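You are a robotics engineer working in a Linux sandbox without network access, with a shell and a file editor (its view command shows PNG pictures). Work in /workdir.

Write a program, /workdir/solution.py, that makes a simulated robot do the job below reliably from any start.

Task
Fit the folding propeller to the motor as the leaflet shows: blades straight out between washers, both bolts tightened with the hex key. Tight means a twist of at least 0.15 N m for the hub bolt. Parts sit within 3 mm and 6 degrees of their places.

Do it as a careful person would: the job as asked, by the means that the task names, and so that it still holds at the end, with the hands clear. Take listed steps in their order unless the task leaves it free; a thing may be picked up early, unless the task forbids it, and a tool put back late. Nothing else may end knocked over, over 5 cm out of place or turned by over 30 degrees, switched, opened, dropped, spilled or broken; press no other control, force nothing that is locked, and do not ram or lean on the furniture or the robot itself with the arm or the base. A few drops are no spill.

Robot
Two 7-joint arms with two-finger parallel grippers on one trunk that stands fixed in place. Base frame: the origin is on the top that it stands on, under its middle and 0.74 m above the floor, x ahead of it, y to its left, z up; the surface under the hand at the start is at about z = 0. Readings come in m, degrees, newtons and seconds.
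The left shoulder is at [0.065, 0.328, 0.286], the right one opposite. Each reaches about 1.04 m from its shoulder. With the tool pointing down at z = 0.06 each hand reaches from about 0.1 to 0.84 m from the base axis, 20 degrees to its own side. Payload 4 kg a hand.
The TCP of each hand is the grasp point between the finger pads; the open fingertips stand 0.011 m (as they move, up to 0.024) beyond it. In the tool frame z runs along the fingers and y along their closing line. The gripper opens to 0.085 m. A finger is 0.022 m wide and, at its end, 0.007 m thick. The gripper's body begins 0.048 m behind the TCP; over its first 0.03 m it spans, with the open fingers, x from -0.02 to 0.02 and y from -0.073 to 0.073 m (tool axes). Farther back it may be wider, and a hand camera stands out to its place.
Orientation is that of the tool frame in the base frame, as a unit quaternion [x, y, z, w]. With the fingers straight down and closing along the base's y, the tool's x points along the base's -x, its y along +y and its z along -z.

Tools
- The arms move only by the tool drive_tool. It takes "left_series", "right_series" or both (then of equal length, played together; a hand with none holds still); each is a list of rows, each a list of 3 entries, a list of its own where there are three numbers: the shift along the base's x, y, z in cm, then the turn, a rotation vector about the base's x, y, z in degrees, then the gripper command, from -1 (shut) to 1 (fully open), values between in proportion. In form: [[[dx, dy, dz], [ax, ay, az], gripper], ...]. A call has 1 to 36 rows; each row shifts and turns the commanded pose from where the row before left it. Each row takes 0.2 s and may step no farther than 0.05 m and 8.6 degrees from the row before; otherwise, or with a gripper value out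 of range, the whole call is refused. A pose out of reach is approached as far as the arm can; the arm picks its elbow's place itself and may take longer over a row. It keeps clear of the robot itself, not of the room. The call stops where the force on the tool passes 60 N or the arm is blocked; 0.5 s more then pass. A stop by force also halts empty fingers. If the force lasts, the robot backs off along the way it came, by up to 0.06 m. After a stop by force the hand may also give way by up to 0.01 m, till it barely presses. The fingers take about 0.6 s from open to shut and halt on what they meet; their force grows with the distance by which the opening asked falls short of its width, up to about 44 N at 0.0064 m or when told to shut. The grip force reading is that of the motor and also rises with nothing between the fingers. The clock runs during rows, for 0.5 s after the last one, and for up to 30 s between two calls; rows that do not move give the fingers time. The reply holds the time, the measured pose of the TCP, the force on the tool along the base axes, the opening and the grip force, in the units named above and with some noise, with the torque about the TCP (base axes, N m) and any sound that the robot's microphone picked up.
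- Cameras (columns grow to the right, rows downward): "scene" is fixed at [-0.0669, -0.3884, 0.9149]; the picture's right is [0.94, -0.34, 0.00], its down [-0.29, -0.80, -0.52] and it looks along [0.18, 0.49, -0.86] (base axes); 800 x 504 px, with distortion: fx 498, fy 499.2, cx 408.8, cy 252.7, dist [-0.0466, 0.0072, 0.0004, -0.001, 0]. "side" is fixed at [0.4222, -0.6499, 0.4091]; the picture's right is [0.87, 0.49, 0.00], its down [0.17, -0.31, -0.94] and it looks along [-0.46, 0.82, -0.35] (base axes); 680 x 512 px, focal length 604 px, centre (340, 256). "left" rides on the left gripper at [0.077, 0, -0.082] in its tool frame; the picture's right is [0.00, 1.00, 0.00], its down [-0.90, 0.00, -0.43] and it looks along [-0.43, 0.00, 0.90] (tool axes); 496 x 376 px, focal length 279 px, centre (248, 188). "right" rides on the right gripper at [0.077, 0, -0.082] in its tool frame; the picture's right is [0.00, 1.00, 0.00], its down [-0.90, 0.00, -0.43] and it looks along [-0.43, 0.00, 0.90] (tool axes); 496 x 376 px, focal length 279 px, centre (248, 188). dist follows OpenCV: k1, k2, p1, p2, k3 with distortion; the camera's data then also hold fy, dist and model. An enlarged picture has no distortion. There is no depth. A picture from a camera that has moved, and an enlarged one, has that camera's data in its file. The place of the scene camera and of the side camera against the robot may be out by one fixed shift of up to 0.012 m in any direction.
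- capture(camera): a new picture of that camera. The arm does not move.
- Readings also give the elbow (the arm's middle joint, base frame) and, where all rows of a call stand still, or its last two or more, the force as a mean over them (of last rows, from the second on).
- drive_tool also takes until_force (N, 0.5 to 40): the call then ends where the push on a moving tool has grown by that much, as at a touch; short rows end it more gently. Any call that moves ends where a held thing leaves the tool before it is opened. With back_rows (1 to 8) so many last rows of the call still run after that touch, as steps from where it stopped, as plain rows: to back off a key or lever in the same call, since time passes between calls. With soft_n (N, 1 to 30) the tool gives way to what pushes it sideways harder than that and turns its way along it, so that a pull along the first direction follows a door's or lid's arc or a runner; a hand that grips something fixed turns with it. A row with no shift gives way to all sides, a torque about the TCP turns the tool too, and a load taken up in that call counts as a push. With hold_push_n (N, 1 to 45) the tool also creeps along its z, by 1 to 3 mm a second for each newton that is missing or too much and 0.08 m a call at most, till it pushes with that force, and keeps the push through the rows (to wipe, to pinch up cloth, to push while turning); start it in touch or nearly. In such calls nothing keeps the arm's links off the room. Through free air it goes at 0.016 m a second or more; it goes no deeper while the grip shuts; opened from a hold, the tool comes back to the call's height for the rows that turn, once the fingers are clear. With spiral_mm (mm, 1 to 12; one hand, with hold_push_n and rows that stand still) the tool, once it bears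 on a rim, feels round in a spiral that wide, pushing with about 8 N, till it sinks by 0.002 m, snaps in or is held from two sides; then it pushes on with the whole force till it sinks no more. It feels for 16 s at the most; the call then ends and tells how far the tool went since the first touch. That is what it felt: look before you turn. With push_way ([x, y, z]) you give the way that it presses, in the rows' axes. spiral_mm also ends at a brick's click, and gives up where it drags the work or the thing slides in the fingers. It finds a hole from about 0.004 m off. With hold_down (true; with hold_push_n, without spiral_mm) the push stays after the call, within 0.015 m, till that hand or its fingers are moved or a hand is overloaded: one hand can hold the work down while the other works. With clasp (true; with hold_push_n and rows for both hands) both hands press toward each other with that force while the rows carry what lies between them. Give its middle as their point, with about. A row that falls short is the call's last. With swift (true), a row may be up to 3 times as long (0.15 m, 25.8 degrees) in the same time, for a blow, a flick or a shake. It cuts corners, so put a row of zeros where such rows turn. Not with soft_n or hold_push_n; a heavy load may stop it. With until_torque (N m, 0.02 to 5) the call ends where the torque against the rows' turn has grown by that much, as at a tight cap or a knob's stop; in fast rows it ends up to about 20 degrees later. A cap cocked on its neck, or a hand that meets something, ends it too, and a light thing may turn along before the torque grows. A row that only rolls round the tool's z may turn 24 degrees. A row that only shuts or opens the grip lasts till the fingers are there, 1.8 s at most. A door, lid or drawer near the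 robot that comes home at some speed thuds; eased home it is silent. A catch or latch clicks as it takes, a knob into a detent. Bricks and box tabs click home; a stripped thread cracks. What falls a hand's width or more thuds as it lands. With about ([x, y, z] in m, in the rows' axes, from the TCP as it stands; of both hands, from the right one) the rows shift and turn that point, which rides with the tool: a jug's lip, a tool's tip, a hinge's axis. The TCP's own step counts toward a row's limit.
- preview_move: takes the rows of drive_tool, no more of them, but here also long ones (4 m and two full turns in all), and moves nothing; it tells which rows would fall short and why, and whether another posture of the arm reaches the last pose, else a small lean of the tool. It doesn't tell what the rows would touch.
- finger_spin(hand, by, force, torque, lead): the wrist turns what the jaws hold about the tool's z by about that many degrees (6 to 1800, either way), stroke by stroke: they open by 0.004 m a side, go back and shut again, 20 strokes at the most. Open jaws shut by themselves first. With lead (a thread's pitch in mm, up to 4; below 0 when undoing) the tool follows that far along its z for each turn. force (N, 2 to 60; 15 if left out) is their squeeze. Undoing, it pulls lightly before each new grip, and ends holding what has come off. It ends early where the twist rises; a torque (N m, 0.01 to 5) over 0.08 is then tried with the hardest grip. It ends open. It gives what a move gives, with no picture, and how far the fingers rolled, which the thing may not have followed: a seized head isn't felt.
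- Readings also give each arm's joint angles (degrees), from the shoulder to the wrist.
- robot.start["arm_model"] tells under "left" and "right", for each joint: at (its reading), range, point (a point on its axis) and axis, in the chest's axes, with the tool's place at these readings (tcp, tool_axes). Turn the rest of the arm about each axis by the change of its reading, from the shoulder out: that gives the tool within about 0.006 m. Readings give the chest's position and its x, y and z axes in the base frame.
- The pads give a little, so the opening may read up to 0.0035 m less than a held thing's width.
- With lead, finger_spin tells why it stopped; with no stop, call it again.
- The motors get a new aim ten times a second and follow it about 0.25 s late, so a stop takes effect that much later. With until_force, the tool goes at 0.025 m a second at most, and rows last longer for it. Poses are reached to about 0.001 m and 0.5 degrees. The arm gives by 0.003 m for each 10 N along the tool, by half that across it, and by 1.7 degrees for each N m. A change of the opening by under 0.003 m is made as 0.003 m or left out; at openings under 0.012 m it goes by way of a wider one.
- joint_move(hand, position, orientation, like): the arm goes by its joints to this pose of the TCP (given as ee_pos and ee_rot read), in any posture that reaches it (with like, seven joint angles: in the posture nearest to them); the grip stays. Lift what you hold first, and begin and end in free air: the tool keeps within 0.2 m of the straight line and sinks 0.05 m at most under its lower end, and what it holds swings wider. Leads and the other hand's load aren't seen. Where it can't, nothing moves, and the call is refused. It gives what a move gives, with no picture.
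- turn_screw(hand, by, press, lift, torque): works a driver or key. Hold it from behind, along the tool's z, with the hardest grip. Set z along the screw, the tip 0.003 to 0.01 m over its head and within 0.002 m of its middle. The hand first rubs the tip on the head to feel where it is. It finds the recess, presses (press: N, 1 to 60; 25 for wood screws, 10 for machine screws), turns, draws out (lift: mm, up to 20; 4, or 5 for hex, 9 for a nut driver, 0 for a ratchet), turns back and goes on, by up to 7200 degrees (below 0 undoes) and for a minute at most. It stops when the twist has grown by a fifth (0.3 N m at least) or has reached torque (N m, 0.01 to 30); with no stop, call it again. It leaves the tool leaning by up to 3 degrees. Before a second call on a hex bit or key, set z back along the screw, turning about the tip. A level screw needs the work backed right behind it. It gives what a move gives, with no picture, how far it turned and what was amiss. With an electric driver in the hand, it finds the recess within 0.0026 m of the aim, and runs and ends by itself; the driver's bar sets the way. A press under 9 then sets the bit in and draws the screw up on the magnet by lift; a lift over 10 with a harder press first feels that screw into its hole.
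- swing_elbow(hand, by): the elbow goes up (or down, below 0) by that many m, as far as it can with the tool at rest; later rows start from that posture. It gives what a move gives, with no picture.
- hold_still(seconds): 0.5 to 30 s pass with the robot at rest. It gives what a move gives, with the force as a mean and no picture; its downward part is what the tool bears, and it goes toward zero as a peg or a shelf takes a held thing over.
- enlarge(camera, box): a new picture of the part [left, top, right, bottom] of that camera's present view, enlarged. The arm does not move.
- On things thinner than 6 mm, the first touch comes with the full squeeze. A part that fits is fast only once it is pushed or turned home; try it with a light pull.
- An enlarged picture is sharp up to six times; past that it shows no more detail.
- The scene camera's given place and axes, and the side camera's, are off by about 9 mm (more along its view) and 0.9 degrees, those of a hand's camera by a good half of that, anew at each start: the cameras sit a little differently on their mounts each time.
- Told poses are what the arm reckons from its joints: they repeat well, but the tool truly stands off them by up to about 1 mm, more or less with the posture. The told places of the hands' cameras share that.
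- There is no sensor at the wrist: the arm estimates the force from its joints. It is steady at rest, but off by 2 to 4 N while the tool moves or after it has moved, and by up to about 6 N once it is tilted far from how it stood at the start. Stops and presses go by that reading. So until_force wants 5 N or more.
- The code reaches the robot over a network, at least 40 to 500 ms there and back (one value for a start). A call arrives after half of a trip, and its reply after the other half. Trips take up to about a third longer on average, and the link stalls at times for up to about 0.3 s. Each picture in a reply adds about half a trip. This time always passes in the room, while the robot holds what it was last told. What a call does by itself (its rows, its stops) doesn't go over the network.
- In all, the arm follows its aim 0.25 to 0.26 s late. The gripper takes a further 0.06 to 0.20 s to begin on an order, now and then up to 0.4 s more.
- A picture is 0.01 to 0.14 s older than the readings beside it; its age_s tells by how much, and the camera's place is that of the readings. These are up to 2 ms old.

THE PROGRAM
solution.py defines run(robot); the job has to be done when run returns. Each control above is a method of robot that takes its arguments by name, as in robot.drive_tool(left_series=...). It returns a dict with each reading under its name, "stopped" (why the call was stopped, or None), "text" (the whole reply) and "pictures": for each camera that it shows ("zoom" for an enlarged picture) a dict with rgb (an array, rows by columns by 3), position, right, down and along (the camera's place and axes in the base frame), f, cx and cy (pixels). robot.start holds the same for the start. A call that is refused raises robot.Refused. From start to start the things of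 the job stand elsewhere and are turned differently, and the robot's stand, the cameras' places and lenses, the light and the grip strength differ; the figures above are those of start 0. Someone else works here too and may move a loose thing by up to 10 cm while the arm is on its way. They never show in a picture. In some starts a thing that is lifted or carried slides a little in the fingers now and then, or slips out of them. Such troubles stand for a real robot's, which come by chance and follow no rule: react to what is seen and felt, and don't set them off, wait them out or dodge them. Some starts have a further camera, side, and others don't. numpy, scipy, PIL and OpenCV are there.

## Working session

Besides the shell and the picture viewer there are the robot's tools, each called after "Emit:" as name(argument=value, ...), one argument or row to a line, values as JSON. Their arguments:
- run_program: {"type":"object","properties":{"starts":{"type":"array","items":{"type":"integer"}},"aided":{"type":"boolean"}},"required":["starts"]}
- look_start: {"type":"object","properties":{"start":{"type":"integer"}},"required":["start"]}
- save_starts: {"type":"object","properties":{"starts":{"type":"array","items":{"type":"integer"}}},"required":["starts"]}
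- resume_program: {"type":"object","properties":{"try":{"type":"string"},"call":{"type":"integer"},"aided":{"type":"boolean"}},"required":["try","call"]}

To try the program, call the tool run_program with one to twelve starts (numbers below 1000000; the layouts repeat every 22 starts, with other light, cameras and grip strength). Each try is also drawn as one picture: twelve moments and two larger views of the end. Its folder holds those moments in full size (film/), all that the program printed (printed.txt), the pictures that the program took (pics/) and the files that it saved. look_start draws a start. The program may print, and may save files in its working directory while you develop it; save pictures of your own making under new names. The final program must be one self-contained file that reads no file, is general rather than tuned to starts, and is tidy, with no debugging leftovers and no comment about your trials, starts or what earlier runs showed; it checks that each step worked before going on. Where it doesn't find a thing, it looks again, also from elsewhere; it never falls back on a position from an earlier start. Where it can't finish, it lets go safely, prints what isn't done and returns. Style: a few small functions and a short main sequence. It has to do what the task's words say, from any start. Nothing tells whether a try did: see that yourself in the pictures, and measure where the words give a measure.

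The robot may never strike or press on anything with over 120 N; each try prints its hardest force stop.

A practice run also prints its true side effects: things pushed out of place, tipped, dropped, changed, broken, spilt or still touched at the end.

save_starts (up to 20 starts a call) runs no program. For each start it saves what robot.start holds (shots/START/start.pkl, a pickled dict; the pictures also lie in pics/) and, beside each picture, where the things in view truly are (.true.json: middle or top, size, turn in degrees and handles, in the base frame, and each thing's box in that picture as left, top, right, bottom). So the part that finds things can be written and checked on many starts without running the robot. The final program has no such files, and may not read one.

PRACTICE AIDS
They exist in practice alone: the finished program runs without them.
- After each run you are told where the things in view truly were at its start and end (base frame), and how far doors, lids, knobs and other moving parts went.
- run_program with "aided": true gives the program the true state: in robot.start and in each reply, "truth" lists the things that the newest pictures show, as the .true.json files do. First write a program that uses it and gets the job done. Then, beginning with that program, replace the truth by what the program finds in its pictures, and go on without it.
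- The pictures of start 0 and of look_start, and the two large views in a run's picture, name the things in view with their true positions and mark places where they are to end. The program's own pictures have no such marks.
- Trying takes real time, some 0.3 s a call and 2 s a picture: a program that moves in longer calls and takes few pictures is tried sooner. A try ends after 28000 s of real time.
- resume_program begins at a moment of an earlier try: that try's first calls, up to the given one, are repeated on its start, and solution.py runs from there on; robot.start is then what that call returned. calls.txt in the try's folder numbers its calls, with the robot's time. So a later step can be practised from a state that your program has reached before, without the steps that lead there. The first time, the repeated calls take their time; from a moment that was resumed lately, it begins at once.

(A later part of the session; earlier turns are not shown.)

View /workdir/runs/033_start0/touch.png

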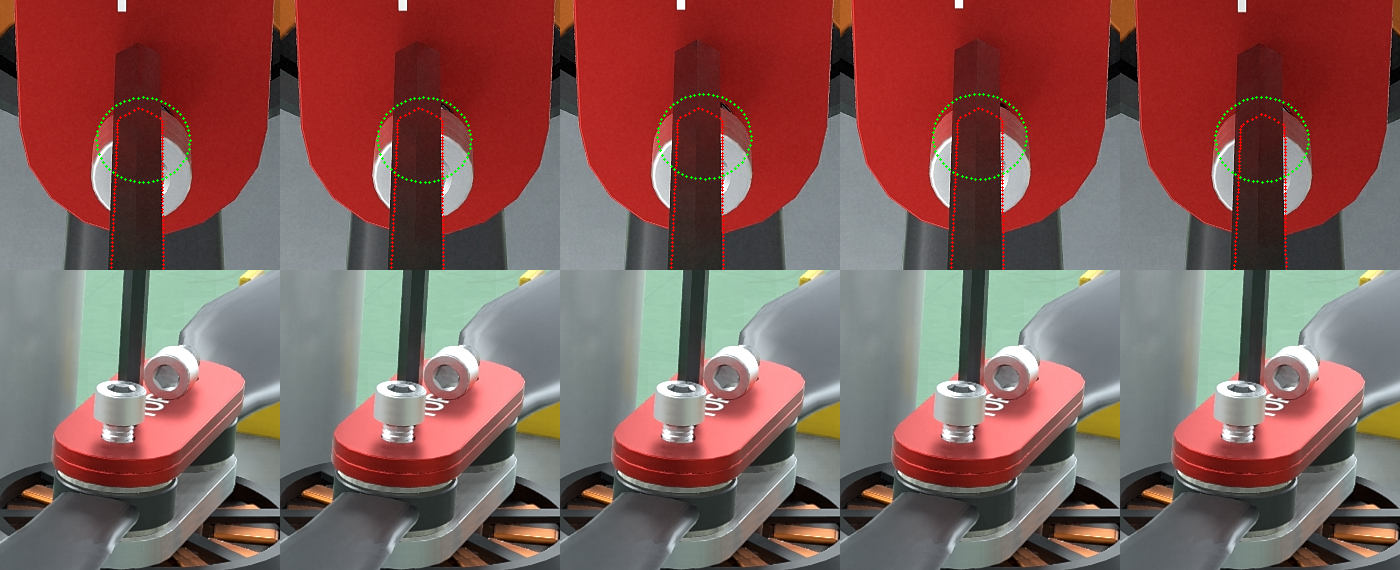

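```bash
cd /workdir/dev; wc -l src/*.py; cat src/a_geometry.py src/b_shapes.py src/c_pictures.py
```

```text
  146 src/a_geometry.py
  148 src/b_shapes.py
  182 src/c_pictures.py
  204 src/d_arms.py
  128 src/e_room.py
  220 src/f_planning.py
  171 src/g_finding.py
  196 src/h_handling.py
  147 src/i_key.py
   47 src/j_main.py
 1589 total
"""Fits the folding propeller to the motor and tightens both bolts with the hex key.

Lengths are in mm and angles in degrees. A pose is a 4 x 4 matrix in the base frame.
The sections: geometry, shapes, pictures, arms, room, planning, finding, handling, key work, main.
"""
from collections import namedtuple
from contextlib import suppress
from functools import cached_property, reduce
from itertools import islice, product

import cv2
import numpy as np
from numpy.linalg import inv, norm
from scipy.spatial import ConvexHull
from scipy.spatial.distance import cdist
from scipy.spatial.transform import Rotation

DICE = np.random.default_rng(1)


class Trouble(Exception):
    """A step did not work."""


class Lost(Trouble):
    """A thing is not where it was taken to be."""

    def __init__(self, thing):
        super().__init__(f"a {thing.shape.name} is lost")
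        self.thing = thing


# ---------------------------------------------------------------- geometry

def pose(place=(0, 0, 0), turn=(0, 0, 0)):
    T = np.eye(4)
    T[:3, :3] = Rotation.from_rotvec(turn, degrees=True).as_matrix()
    T[:3, 3] = place
    return T


def at(x=0.0, y=0.0, z=0.0, yaw=0.0):
    c, s = np.cos(np.radians(yaw)), np.sin(np.radians(yaw))
    return np.array([[c, -s, 0, x], [s, c, 0, y], [0, 0, 1, z], [0, 0, 0, 1.0]])


def put(T, points):
    return np.asarray(points, float) @ T[:3, :3].T + T[:3, 3]


def nudged(T, step):
    """T shifted by step[:3] and turned about its own origin by step[3:], in the base axes."""
    N = pose(turn=step[3:]) @ T
    N[:3, 3] = T[:3, 3] + step[:3]
    return N


def step_between(A, B):
    """The step that nudges pose A into pose B."""
    turn = Rotation.from_matrix(B[:3, :3] @ A[:3, :3].T).as_rotvec(degrees=True)
    return np.r_[B[:3, 3] - A[:3, 3], turn]


def distance(A, B):
    return norm(A[:3, 3] - B[:3, 3])


def heading(vector):
    return np.degrees(np.arctan2(vector[1], vector[0]))


def slant(T):
    """How far the pose's z axis is from straight up."""
    return np.degrees(np.arccos(np.clip(T[2, 2], -1, 1)))


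def pointing_down(tilt):
    """The tool turned fingers down, the camera on the -x side and raised by the tilt."""
    return pose(turn=(0, 180 + tilt, 0))


def rotations(axis, angles):
    """Rotation matrices about one axis, for many angles."""
    x, y, z = axis
    K, a = np.array([[0, -z, y], [z, 0, -x], [-y, x, 0]]), np.radians(angles)[:, None, None]
    return np.eye(3) + np.sin(a) * K + (1 - np.cos(a)) * (K @ K)


def circle(radius, z, x=0.0, y=0.0, corners=32):
    a = np.linspace(0, 2 * np.pi, corners, endpoint=False)
    return np.c_[x + radius * np.cos(a), y + radius * np.sin(a), np.full(corners, float(z))]


def oval(z):
    """The outline that the hub's bar and the clamp plate share."""
    rim = circle(17, z, corners=36) @ at(yaw=5)[:3, :3].T
    rim[:, 0] += POST * np.sign(rim[:, 0])
    return rim


def prism(rim, bottom):
    return np.vstack([rim, rim * (1, 1, 0) + (0, 0, bottom)])


def rod(radius, bottom, top, x=0.0, y=0.0):
    return prism(circle(radius, top, x, y), bottom)


def block(xs, ys, zs):
    return np.array(list(product(xs, ys, zs)), float)


def rounded(solid, radius):
    """A solid grown by a radius on all sides."""
    ways = np.array([way for way in product((-1, 0, 1), repeat=3) if any(way)])
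    return (solid[:, None] + radius * ways / norm(ways, axis=1)[:, None]).reshape(-1, 3)


def skin(solid, spacing):
    """Points all over the surface of a convex solid."""
    points = []
    for a, b, c in solid[ConvexHull(solid).simplices]:
        t = np.linspace(0, 1, int(2 * max(norm(b - a), norm(c - a), norm(c - b)) / spacing) + 2)
        u, v = (w.reshape(-1, 1) for w in np.meshgrid(t, t))
        points.append((a + u * (b - a) + v * (c - a))[(u + v)[:, 0] <= 1.0001])
    points = np.vstack(points)
    return points[np.unique(np.round(points / spacing), axis=0, return_index=True)[1]]


def bounds(solids, rounding=0.0):
    """Rows of middle, half size and corner radius of the box round each solid."""
    return np.array([[*(s.max(0) + s.min(0)) / 2, *np.ptp(s, axis=0) / 2, rounding] for s in solids])


def box_distance(points, boxes):
    """For each point, how far it is from the nearest of the boxes."""
    out = np.maximum(np.abs(points[:, None] - boxes[:, :3]) - boxes[:, 3:6], 0)
    return (np.sqrt((out * out).sum(2)) - boxes[:, 6]).min(1)


def beads(a, b, radius):
    """A row of balls (x, y, z, radius) from a to b."""
    count = int(norm(np.subtract(b, a)) / (0.45 * radius)) + 2
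    return np.c_[np.linspace(a, b, count), np.full(count, float(radius))]


# ---------------------------------------------------------------- shapes

POST = 27.0         # from the motor's axis to each post
REST = 177.0        # from the motor's axis to each blade rest
BAR_TOP, POST_TOP, RIG_TOP = 52.0, 70.3, 9.0
TRAY_TOP, SLEEVE_TOP, TUBE_TOP = 5.0, 12.5, 45.0
WASHER_THICK, ROOT_THICK, PLATE_THICK = 2.5, 10.0, 8.0
SHANK, BOLT_LONG, PITCH = 12.0, 20.0, 1.25
KEY_LONG = 122.0
PEGS = [at(x, y, 15.0) for x in (-103, -150) for y in (-25, 25)]     # in the tray's frame
SLEEVES = [at(-60, y, TRAY_TOP) for y in (-25, 25)]


class Shape:
    """A rigid thing, as convex solids, and the edges and colours by which a picture shows it.

    rims: closed edges, each with 1 if it is brighter inside, -1 if darker, 0 if either.
    outlined: the solids whose silhouette counts as an edge too, each with the same kind of number.
    paint: pairs of a colour and points that show it. A search begins from the first colour.
    spins: the turns about z that leave the thing looking the same.
    """

    def __init__(self, name, solids=(), rims=(), outlined=(), paint=(), spins=(0,), spacing=3.0):
        self.name, self.solids, self.rims, self.outlined = name, solids, rims, outlined
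        self.paint, self.spins = paint, spins
        self.boxes = bounds(solids) if solids else None
        self.points = np.vstack([skin(s, spacing) for s in solids]) if solids else None

    def placed(self, T):
        return [put(T, s) for s in self.solids]


def blade_solids():
    """The root ring, then the airfoil between stations of x, half chord, half thickness, twist and height."""
    stations = [(13, 10.7, 3, 0, 6), (35, 12.1, 2.7, 7, 6), (60, 20, 2.5, 17, 6.3), (90, 22, 2.2, 15, 6),
                (130, 20, 1.9, 11, 5.3), (170, 16.6, 1.5, 8, 4.6), (207, 12.2, 1.2, 4, 4.2),
                (227.5, 8, 1, 3, 4), (234.5, 3.3, 0.8, 3, 4)]
    cuts = [put(pose((x, 0, z), (twist, 0, 0)), circle(1, 0, corners=12)[:, ::-1] * (0, chord, thick))
            for x, chord, thick, twist, z in stations]
    return [rod(16, 0, ROOT_THICK)] + [np.vstack(pair) for pair in zip(cuts, cuts[1:])]


def rig_solids():
    """The base plate, the motor with its bar and posts, and the blade rests with their lips."""
    motor = [block((-199.5, 199.5), (-51.7, 51.7), (RIG_TOP - 1, RIG_TOP)), rod(46, RIG_TOP, 42),
             block((-8, 8), (-54, 54), (RIG_TOP, 30))]
    bar = [prism(oval(BAR_TOP), 42)] + [rod(6.5, BAR_TOP, POST_TOP, x) for x in (-POST, POST)]
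    rests = [block((x - 8, x + 8), (-26, 26), (RIG_TOP, 54)) for x in (-REST, REST)]
    lips = [block((x - 8, x + 8), (y - 2, y + 2), (54, 60)) for x in (-REST, REST) for y in (-24, 24)]
    return motor + bar + rests + lips


def tray_solids():
    """The base plate, the key's tube, the washers' pegs and the bolts' sleeves."""
    pegs = [rod(6.5, TRAY_TOP, 18, *T[:2, 3]) for T in PEGS]
    sleeves = [rod(6.5, TRAY_TOP, SLEEVE_TOP, *T[:2, 3]) for T in SLEEVES]
    return [block((-180, 30), (-51.8, 51.8), (TRAY_TOP - 1, TRAY_TOP)), rod(6.5, TRAY_TOP, TUBE_TOP)] + pegs + sleeves


def frame(xs, ys, z):
    return block(xs, ys, (z,))[[0, 1, 3, 2]]


def leaflet_face(heights, ys):
    return np.array([(0.7 * z, y, z) for z in heights for y in ys], float)


ROUND = tuple(range(0, 360, 15))
BOLT_SOLIDS = [rod(6.5, SHANK, BOLT_LONG), np.vstack([rod(3.7, 1.8, SHANK), circle(2.2, 0)])]
KEY_SOLIDS = [rounded(block((-35, 35), (-4, 4), (KEY_LONG - 13, KEY_LONG - 5)), 5), prism(circle(3.46, KEY_LONG - 18, corners=6), 0)]
ALONG = np.linspace(-1, 1, 9)

WASHER = Shape("washer", [rod(15, 0, WASHER_THICK)], spins=ROUND,
               rims=[(circle(15, WASHER_THICK), 1), (circle(7, WASHER_THICK), -1)],
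               paint=[("light", circle(11, WASHER_THICK)), ("shade", circle(18, 0))])
BLADE = Shape("blade", blade_solids(), outlined=[(solid, 0) for solid in blade_solids()[1:]], spacing=4,
              rims=[(circle(6.9, ROOT_THICK), 0), (circle(16, ROOT_THICK), 0)],
              paint=[("orange", block((209, 216, 223), (-4, 4), (5,))), ("dark", circle(11, ROOT_THICK, corners=8)),
                     ("dark", block(120 + 75 * ALONG, (-9, 0, 9), (6,)))])
PLATE = Shape("clamp plate", [prism(oval(PLATE_THICK), 0)], spins=(0, 180),
              rims=[(oval(PLATE_THICK), 0)] + [(circle(4.3, PLATE_THICK, x), 0) for x in (-POST, POST)],
              paint=[("red", block(34 * ALONG, (-10, 10), (PLATE_THICK,))), ("red", block((-39, 39), (-3, 3), (PLATE_THICK,)))])
BOLT = Shape("bolt", BOLT_SOLIDS, outlined=[(solid, 1) for solid in BOLT_SOLIDS], spins=ROUND, spacing=2,
             rims=[(circle(6.45, BOLT_LONG), 0)],
             paint=[("light", np.vstack([block((0,), (-4, 0, 4), (14, 16, 18)), block((0,), (-2, 0, 2), (3, 6, 9))])),
                    ("shade", np.vstack([block((0,), (-8.5, 8.5), (13, 16, 19)), block((0,), (-6, 6), (3, 6, 9))]))])
KEY = Shape("hex key", KEY_SOLIDS, outlined=[(solid, 0) for solid in KEY_SOLIDS], spins=(0, 180),
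            paint=[("blue", block(35 * ALONG, (-4, 4), (KEY_LONG - 3,)))])
RIG = Shape("motor", rig_solids(), spacing=4,
            rims=[(frame((-199.5, 199.5), (-51.7, 51.7), RIG_TOP), 0), (oval(BAR_TOP), 1)],
            paint=[("yellow", block((x - 4, x + 4), 20 * ALONG, (54,))) for x in (-REST, REST)])
TRAY = Shape("tray", tray_solids(), rims=[(frame((-180, 30), (-51.8, 51.8), TRAY_TOP), 0)],
             paint=[("blue", block((-3, 3), (-3, 3), (TRAY_TOP + KEY_LONG - 3,))),
                    ("grey", block(-95 + 75 * ALONG, (-44, 0, 44), (TRAY_TOP,))),
                    ("green", block(-95 + 75 * ALONG, (-58, 58), (0,))),
                    ("grey", block((-176,), 8 * ALONG, (TRAY_TOP,))), ("green", block((-186,), 8 * ALONG, (0,)))])
LEAFLET = Shape("leaflet", [np.vstack([leaflet_face((0, 265), (-210, 210)), block((185,), (-210, 210), (0,))])], spacing=20,
                paint=[("grey", leaflet_face((3, 10, 25, 50), np.linspace(-206, 206, 22))),
                       ("grey", leaflet_face((4, 10, 20, 40, 70, 100), (-206, -190, 190, 206))),
                       ("green", block((-4, -12, -30), np.linspace(-206, 206, 22), (0,))),
                       ("green", block((-2, 3), (-260, -230, -214, 214, 230, 260), (0,)))])

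HEAD = Shape("bolt head", rims=[(circle(6.3, 0), 1)])

COUNT = {RIG: 1, TRAY: 1, KEY: 1, LEAFLET: 1, BLADE: 2, PLATE: 1, WASHER: 4, BOLT: 2}
MARKS = {       # what shows, from close by, where the seats on a thing are
    PLATE: PLATE,
    RIG: Shape("posts", rims=[(circle(4.7, POST_TOP, x), -1) for x in (-POST, POST)]),
    TRAY: Shape("bores", rims=[(circle(3.7, SLEEVE_TOP, *T[:2, 3]), -1) for T in SLEEVES] + [(circle(4.1, TUBE_TOP), -1)])}


def finger_reach(gap):
    """How far the fingertips stand beyond the TCP."""
    return np.interp(gap, (0, 21, 30, 42.4, 64.5, 85.3), (24, 24, 23.5, 22.3, 18, 11))


def finger_solids(gap):
    """Pads, finger backs and lower links, in the tool's frame."""
    g, tip = gap / 2, finger_reach(gap)
    sizes = [(11, 6.5, 38, 0), (8, 13, 45, 6), (14, 31, 62, 39)]
    return [block((-x, x), (side * g, side * (g + thick)), (tip - back, tip - front))
            for x, thick, back, front in sizes for side in (-1, 1)]


def hand_boxes(gap):
    """The whole hand up to the wrist, in the tool's frame."""
    tip, wide = finger_reach(gap), 61 + 0.14 * gap
    waist = (gap / 2 + 31 + wide) / 2
    body = [block((-19, 19), (-waist, waist), (tip - 76, tip - 60)), block((-8, 8), (-wide, wide), (-92, tip - 74)),
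            block((-19, 19), (-42, 42), (-100, -48)), block((-53, -30), (-16, 16), (-120, -81)),
            block((37, 97), (-14, 14), (-118, -82)), block((30, 79), (-44, 44), (-168, -134))]
    tubes = [(0, 0, -195, 0, 0, 65, 38), (0, 0, -295, 0, 0, 15, 46)]
    return np.vstack([bounds(finger_solids(gap) + body), tubes])


def pad_marks(gap):
    """The light flanks of both pads, as the hand's camera sees them."""
    tip = finger_reach(gap) - 3.8
    flanks = [block((11,), (s * (gap / 2 + 1.37), s * (gap / 2 + 6.38)), (tip - 33.8, tip)) for s in (-1, 1)]
    return Shape("fingers", rims=[(flank[[0, 1, 3, 2]], 0) for flank in flanks])


MAST = np.vstack([beads((0, 0, -10), (0, 0, 15), 50), beads((0, 0, 50), (0, 0, 80), 42),
                  beads((-110, -18, 100), (55, -18, 100), 15), beads((-110, 18, 100), (55, 18, 100), 15),
                  beads((-10, 0, 110), (-170, 0, 730), 23), beads((-170, 0, 730), (-170, 0, 850), 25),
                  beads((-130, -60, 880), (-130, 60, 880), 90)])


# ---------------------------------------------------------------- pictures

Fit = namedtuple("Fit", "pose quality seen")    # quality: share of the edges in view that were found
HUES = {"red": (-14, 10, 0.55), "orange": (11, 33, 0.5), "yellow": (37, 60, 0.5), "green": (100, 160, 0.17),
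        "blue": (205, 235, 0.45)}       # from, to, least saturation


class View:
    """One picture with the pose of its camera (x right, y down, z along the view)."""

    def __init__(self, picture, camera):
        self.rgb, self.camera = np.asarray(picture["rgb"]), camera
        self.focal, self.centre = picture["f"], np.array([picture["cx"], picture["cy"]]) - 0.5
        self.size = np.array(self.rgb.shape[1::-1])
        self.smooth = cv2.GaussianBlur(np.sqrt(self.rgb.astype(np.float32) * 255), (0, 0), 0.9)
        self.hand = []      # solids of the robot that stand in the way

    @cached_property
    def colours(self):
        """For each colour, the pixels that show it."""
        hue, strength, value = cv2.split(cv2.cvtColor(cv2.blur(self.rgb, (2, 2)) / np.float32(255), cv2.COLOR_RGB2HSV))
        found = {name: ((hue - low) % 360 < high - low) & (strength > least) for name, (low, high, least) in HUES.items()}
        dark = value < 0.75 * np.median(value[found["green"]] if found["green"].any() else value)
        found.update(dark=dark & (strength < 0.25) & ~found["green"], grey=~dark & (strength < 0.17))
        return {name: pixels.astype(np.float32) for name, pixels in found.items()}

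    def project(self, points):
        p = (points - self.camera[:3, 3]) @ self.camera[:3, :3]
        return p[..., :2] / np.maximum(p[..., 2:], 5) * self.focal + self.centre

    def ground(self, pixel, z):
        """The point at height z that a pixel shows."""
        ray = self.camera[:3, :3] @ np.r_[(pixel - self.centre) / self.focal, 1]
        return self.camera[:3, 3] + ray * (z - self.camera[2, 3]) / ray[2]

    def scale(self, point):
        """Pixels for each mm at a point."""
        return self.focal / max(5, (point - self.camera[:3, 3]) @ self.camera[:3, 2])

    def sample(self, image, pixels):
        pixels = pixels.astype(np.float32)
        return cv2.remap(image, pixels[..., 0], pixels[..., 1], cv2.INTER_LINEAR, borderMode=cv2.BORDER_REPLICATE)

    def brightness(self, points):
        return self.sample(self.smooth, self.project(points)[None])[0].mean(1)

    def cover(self, solids, rim=3):
        """For each pixel, the top height of the solids that it shows, with a rim round them."""
        mask = np.zeros(self.rgb.shape[:2], np.float32)
        for solid in sorted(solids, key=lambda s: s[:, 2].max()):
            outline = cv2.convexHull(self.project(solid).clip(-9999, 9999).astype(np.int32))
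            cv2.fillConvexPoly(mask, outline, max(solid[:, 2].max(), 0.1))
        return cv2.dilate(mask, np.ones((2 * rim + 1,) * 2, np.uint8))

    def shows(self, points, mask):
        """Which points are in the picture and not under something in the mask."""
        pixels = self.project(points)
        inside = ((pixels > 3) & (pixels < self.size - 4)).all(-1)
        column, row = np.moveaxis(np.where(inside[..., None], pixels, 0).astype(int), -1, 0)
        return inside & (mask[row, column] <= np.maximum(points[..., 2], 0))


def along_loop(view, T, loop, polarity):
    """Rows of point, outward direction in the picture and polarity, every few pixels round a loop."""
    pixels = view.project(put(T, loop)).clip(-3000, 3000)
    sides = np.roll(pixels, -1, 0) - pixels
    lengths = norm(sides, axis=1) + 1e-9
    ends = np.cumsum(lengths)
    marks = np.arange(0.5, ends[-1], np.clip(ends[-1] / 60, 2, 5))
    i = np.searchsorted(ends, marks)
    share = 1 - (ends[i] - marks) / lengths[i]
    points = loop[i] + share[:, None] * (np.roll(loop, -1, 0)[i] - loop[i])
    way = np.sign(np.sum(pixels[:, 0] * sides[:, 1] - pixels[:, 1] * sides[:, 0]))
    return np.c_[points, way * sides[i, ::-1] * (1, -1) / lengths[i, None], np.full(len(i), polarity)]


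def model_edges(view, shape, T, mask):
    """The edges of a shape at pose T that the view should show."""
    facing = not shape.solids or T[:3, 2] @ (view.camera[:3, 3] - T[:3, 3]) > 0.25 * distance(view.camera, T)
    rows = [along_loop(view, T, loop, polarity) for loop, polarity in shape.rims if facing]
    hulls = [view.project(put(T, solid)).astype(np.float32) for solid, _ in shape.outlined]
    whole = view.cover(shape.placed(T), 0) if hulls else None
    for (solid, polarity), pixels in zip(shape.outlined, hulls):
        edge = along_loop(view, T, solid[cv2.convexHull(pixels, returnPoints=False)[:, 0]], polarity)
        if len(edge):
            beyond = view.project(put(T, edge[:, :3])) + 3 * edge[:, 3:5]
            rows.append(edge[view.sample(whole, beyond[None])[0] == 0])
    rows = np.vstack(rows + [np.zeros((0, 6))])
    return rows[view.shows(put(T, rows[:, :3]), mask)]


def contrast(change, polarity):
    """Edge strength from the colour change outward, counting only the right sense."""
    return norm(change, axis=-1) * (polarity * change.sum(-1) <= 0)


def nearest_edges(view, pixels, rows, span):
    """For each model point, the offset to the likeliest edge within span pixels, and its strength."""
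    steps = np.arange(-span - 1.5, span + 1.6, 0.5)
    profile = view.sample(view.smooth, pixels[:, None] + steps[:, None] * rows[:, None, 3:5])
    power = contrast(profile[:, 4:] - profile[:, :-4], rows[:, 5:]) / 2
    left, middle, right, steps = power[:, :-2], power[:, 1:-1], power[:, 2:], steps[3:-3]
    peak = (middle >= left) & (middle > right)
    best = np.argmax(peak * np.sqrt(middle) * np.exp(-0.5 * (steps / span) ** 2), 1)
    a, b, c, is_peak = (v[np.arange(len(best)), best] for v in (left, middle, right, peak))
    return steps[best] + 0.25 * (a - c) / np.minimum(a - 2 * b + c, -1e-6), b * is_peak


def slide(view, shape, T, mask, reach):
    """Slides a shape over the picture by up to reach mm. Gives its best score and pose."""
    rows = model_edges(view, shape, T, mask)
    if len(rows) < 12:
        return 0.0, T
    rows = rows[::len(rows) // 90 + 1]
    middle = put(T, rows[:, :3]).mean(0)
    span = reach * view.scale(middle)
    stride = max(1.0, span / 16)
    steps = np.arange(-int(span / stride), int(span / stride) + 1) * stride
    shifts = np.array(list(product(steps, steps)))
    pixels, across = view.project(put(T, rows[:, :3])) + shifts[:, None], rows[:, 3:5] * max(1.2, 0.75 * stride)
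    change = view.sample(view.smooth, pixels + across) - view.sample(view.smooth, pixels - across)
    power = contrast(change, rows[:, 5])
    scores = (power / (power + 25)).mean(1) * (1 - 0.15 * (norm(shifts, axis=1) / max(span, 1)) ** 2)
    best = np.argmax(scores)
    ray = middle - view.camera[:3, 3]
    sideways = view.camera[:3, :2] @ shifts[best] / view.scale(middle)
    if ray[2] < -0.5 * norm(ray):
        sideways -= ray * sideways[2] / ray[2]
    return scores[best], at(*sideways) @ T


def refine(view, shape, T, mask, doubt, spans=(6, 3, 2)):
    """Pulls a pose onto the picture's edges. doubt: its uncertainty, as a step of six numbers."""
    step, stiffness = np.zeros(6), np.diag(1 / np.square(doubt))
    for span in (*spans, None):
        rows = model_edges(view, shape, nudged(T, step), mask)
        if len(rows) < 12:
            return Fit(T, 0.0, len(rows))

        def offsets(s):
            return (view.project(put(nudged(T, s), rows[:, :3])) * rows[:, 3:5]).sum(1)

        found, power = nearest_edges(view, view.project(put(nudged(T, step), rows[:, :3])), rows, span or 3)
        if span is None:
            near = abs(found) < np.clip(0.3 * view.scale(T[:3, 3]), 1.3, 2.5)
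            return Fit(nudged(T, step), np.mean(near & (power > 2.5)), len(rows))
        wanted = offsets(step) + found
        for _ in range(5):
            error = offsets(step) - wanted
            slope = np.stack([(offsets(step + d) - wanted - error) / 0.01 for d in 0.01 * np.eye(6)], 1)
            weight = power / (power + 6) / (1 + (error / (0.25 * span)) ** 2) * min(1, 60 / len(rows)) * 2
            step = step - np.linalg.solve(slope.T * weight @ slope + stiffness,
                                          slope.T * weight @ error + stiffness @ step)


def match(view, shape, guesses, reach, doubt, hidden=()):
    """The best fit of a shape within reach mm of any of the guessed poses."""
    mask = view.cover([*view.hand, *hidden])
    trials = sorted((slide(view, shape, T, mask, reach) for T in guesses), key=lambda trial: -trial[0])
    return max((refine(view, shape, T, mask, doubt) for _, T in trials[:3]), key=lambda fit: fit.quality)


def agreement(views, shape, poses):
    """For each of many poses, how well the colours in the views agree with the shape's paint."""
    shares, masks = [], [view.cover(view.hand, 5) for view in views]
    for colour, marks in shape.paint:
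        points = marks @ poses[:, :3, :3].transpose(0, 2, 1) + poses[:, None, :3, 3]
        seen = np.array([view.shows(points, mask) for view, mask in zip(views, masks)])
        right = np.array([view.sample(view.colours[colour], view.project(points)) for view in views])
        shares.append((seen * right).sum((0, 2)) / np.maximum(seen.sum((0, 2)), 0.5 * len(marks)))
    return np.mean(shares, 0)


def best_painted(views, shape, poses, spread):
    """The pose near any of the given ones that agrees best with the colours, after its agreement."""
    for scale in spread * np.array([1, 0.5, 0.25, 0.1]):
        best = np.array(poses)[np.argsort(agreement(views, shape, np.array(poses)))[-20:]]
        poses = [T @ at(*DICE.normal(0, scale, 4) * (1, 1, 0, 0.3)) for T in best for _ in range(20)] + list(best)
    scores = agreement(views, shape, np.array(poses))
    return scores.max(), poses[np.argmax(scores)]
```

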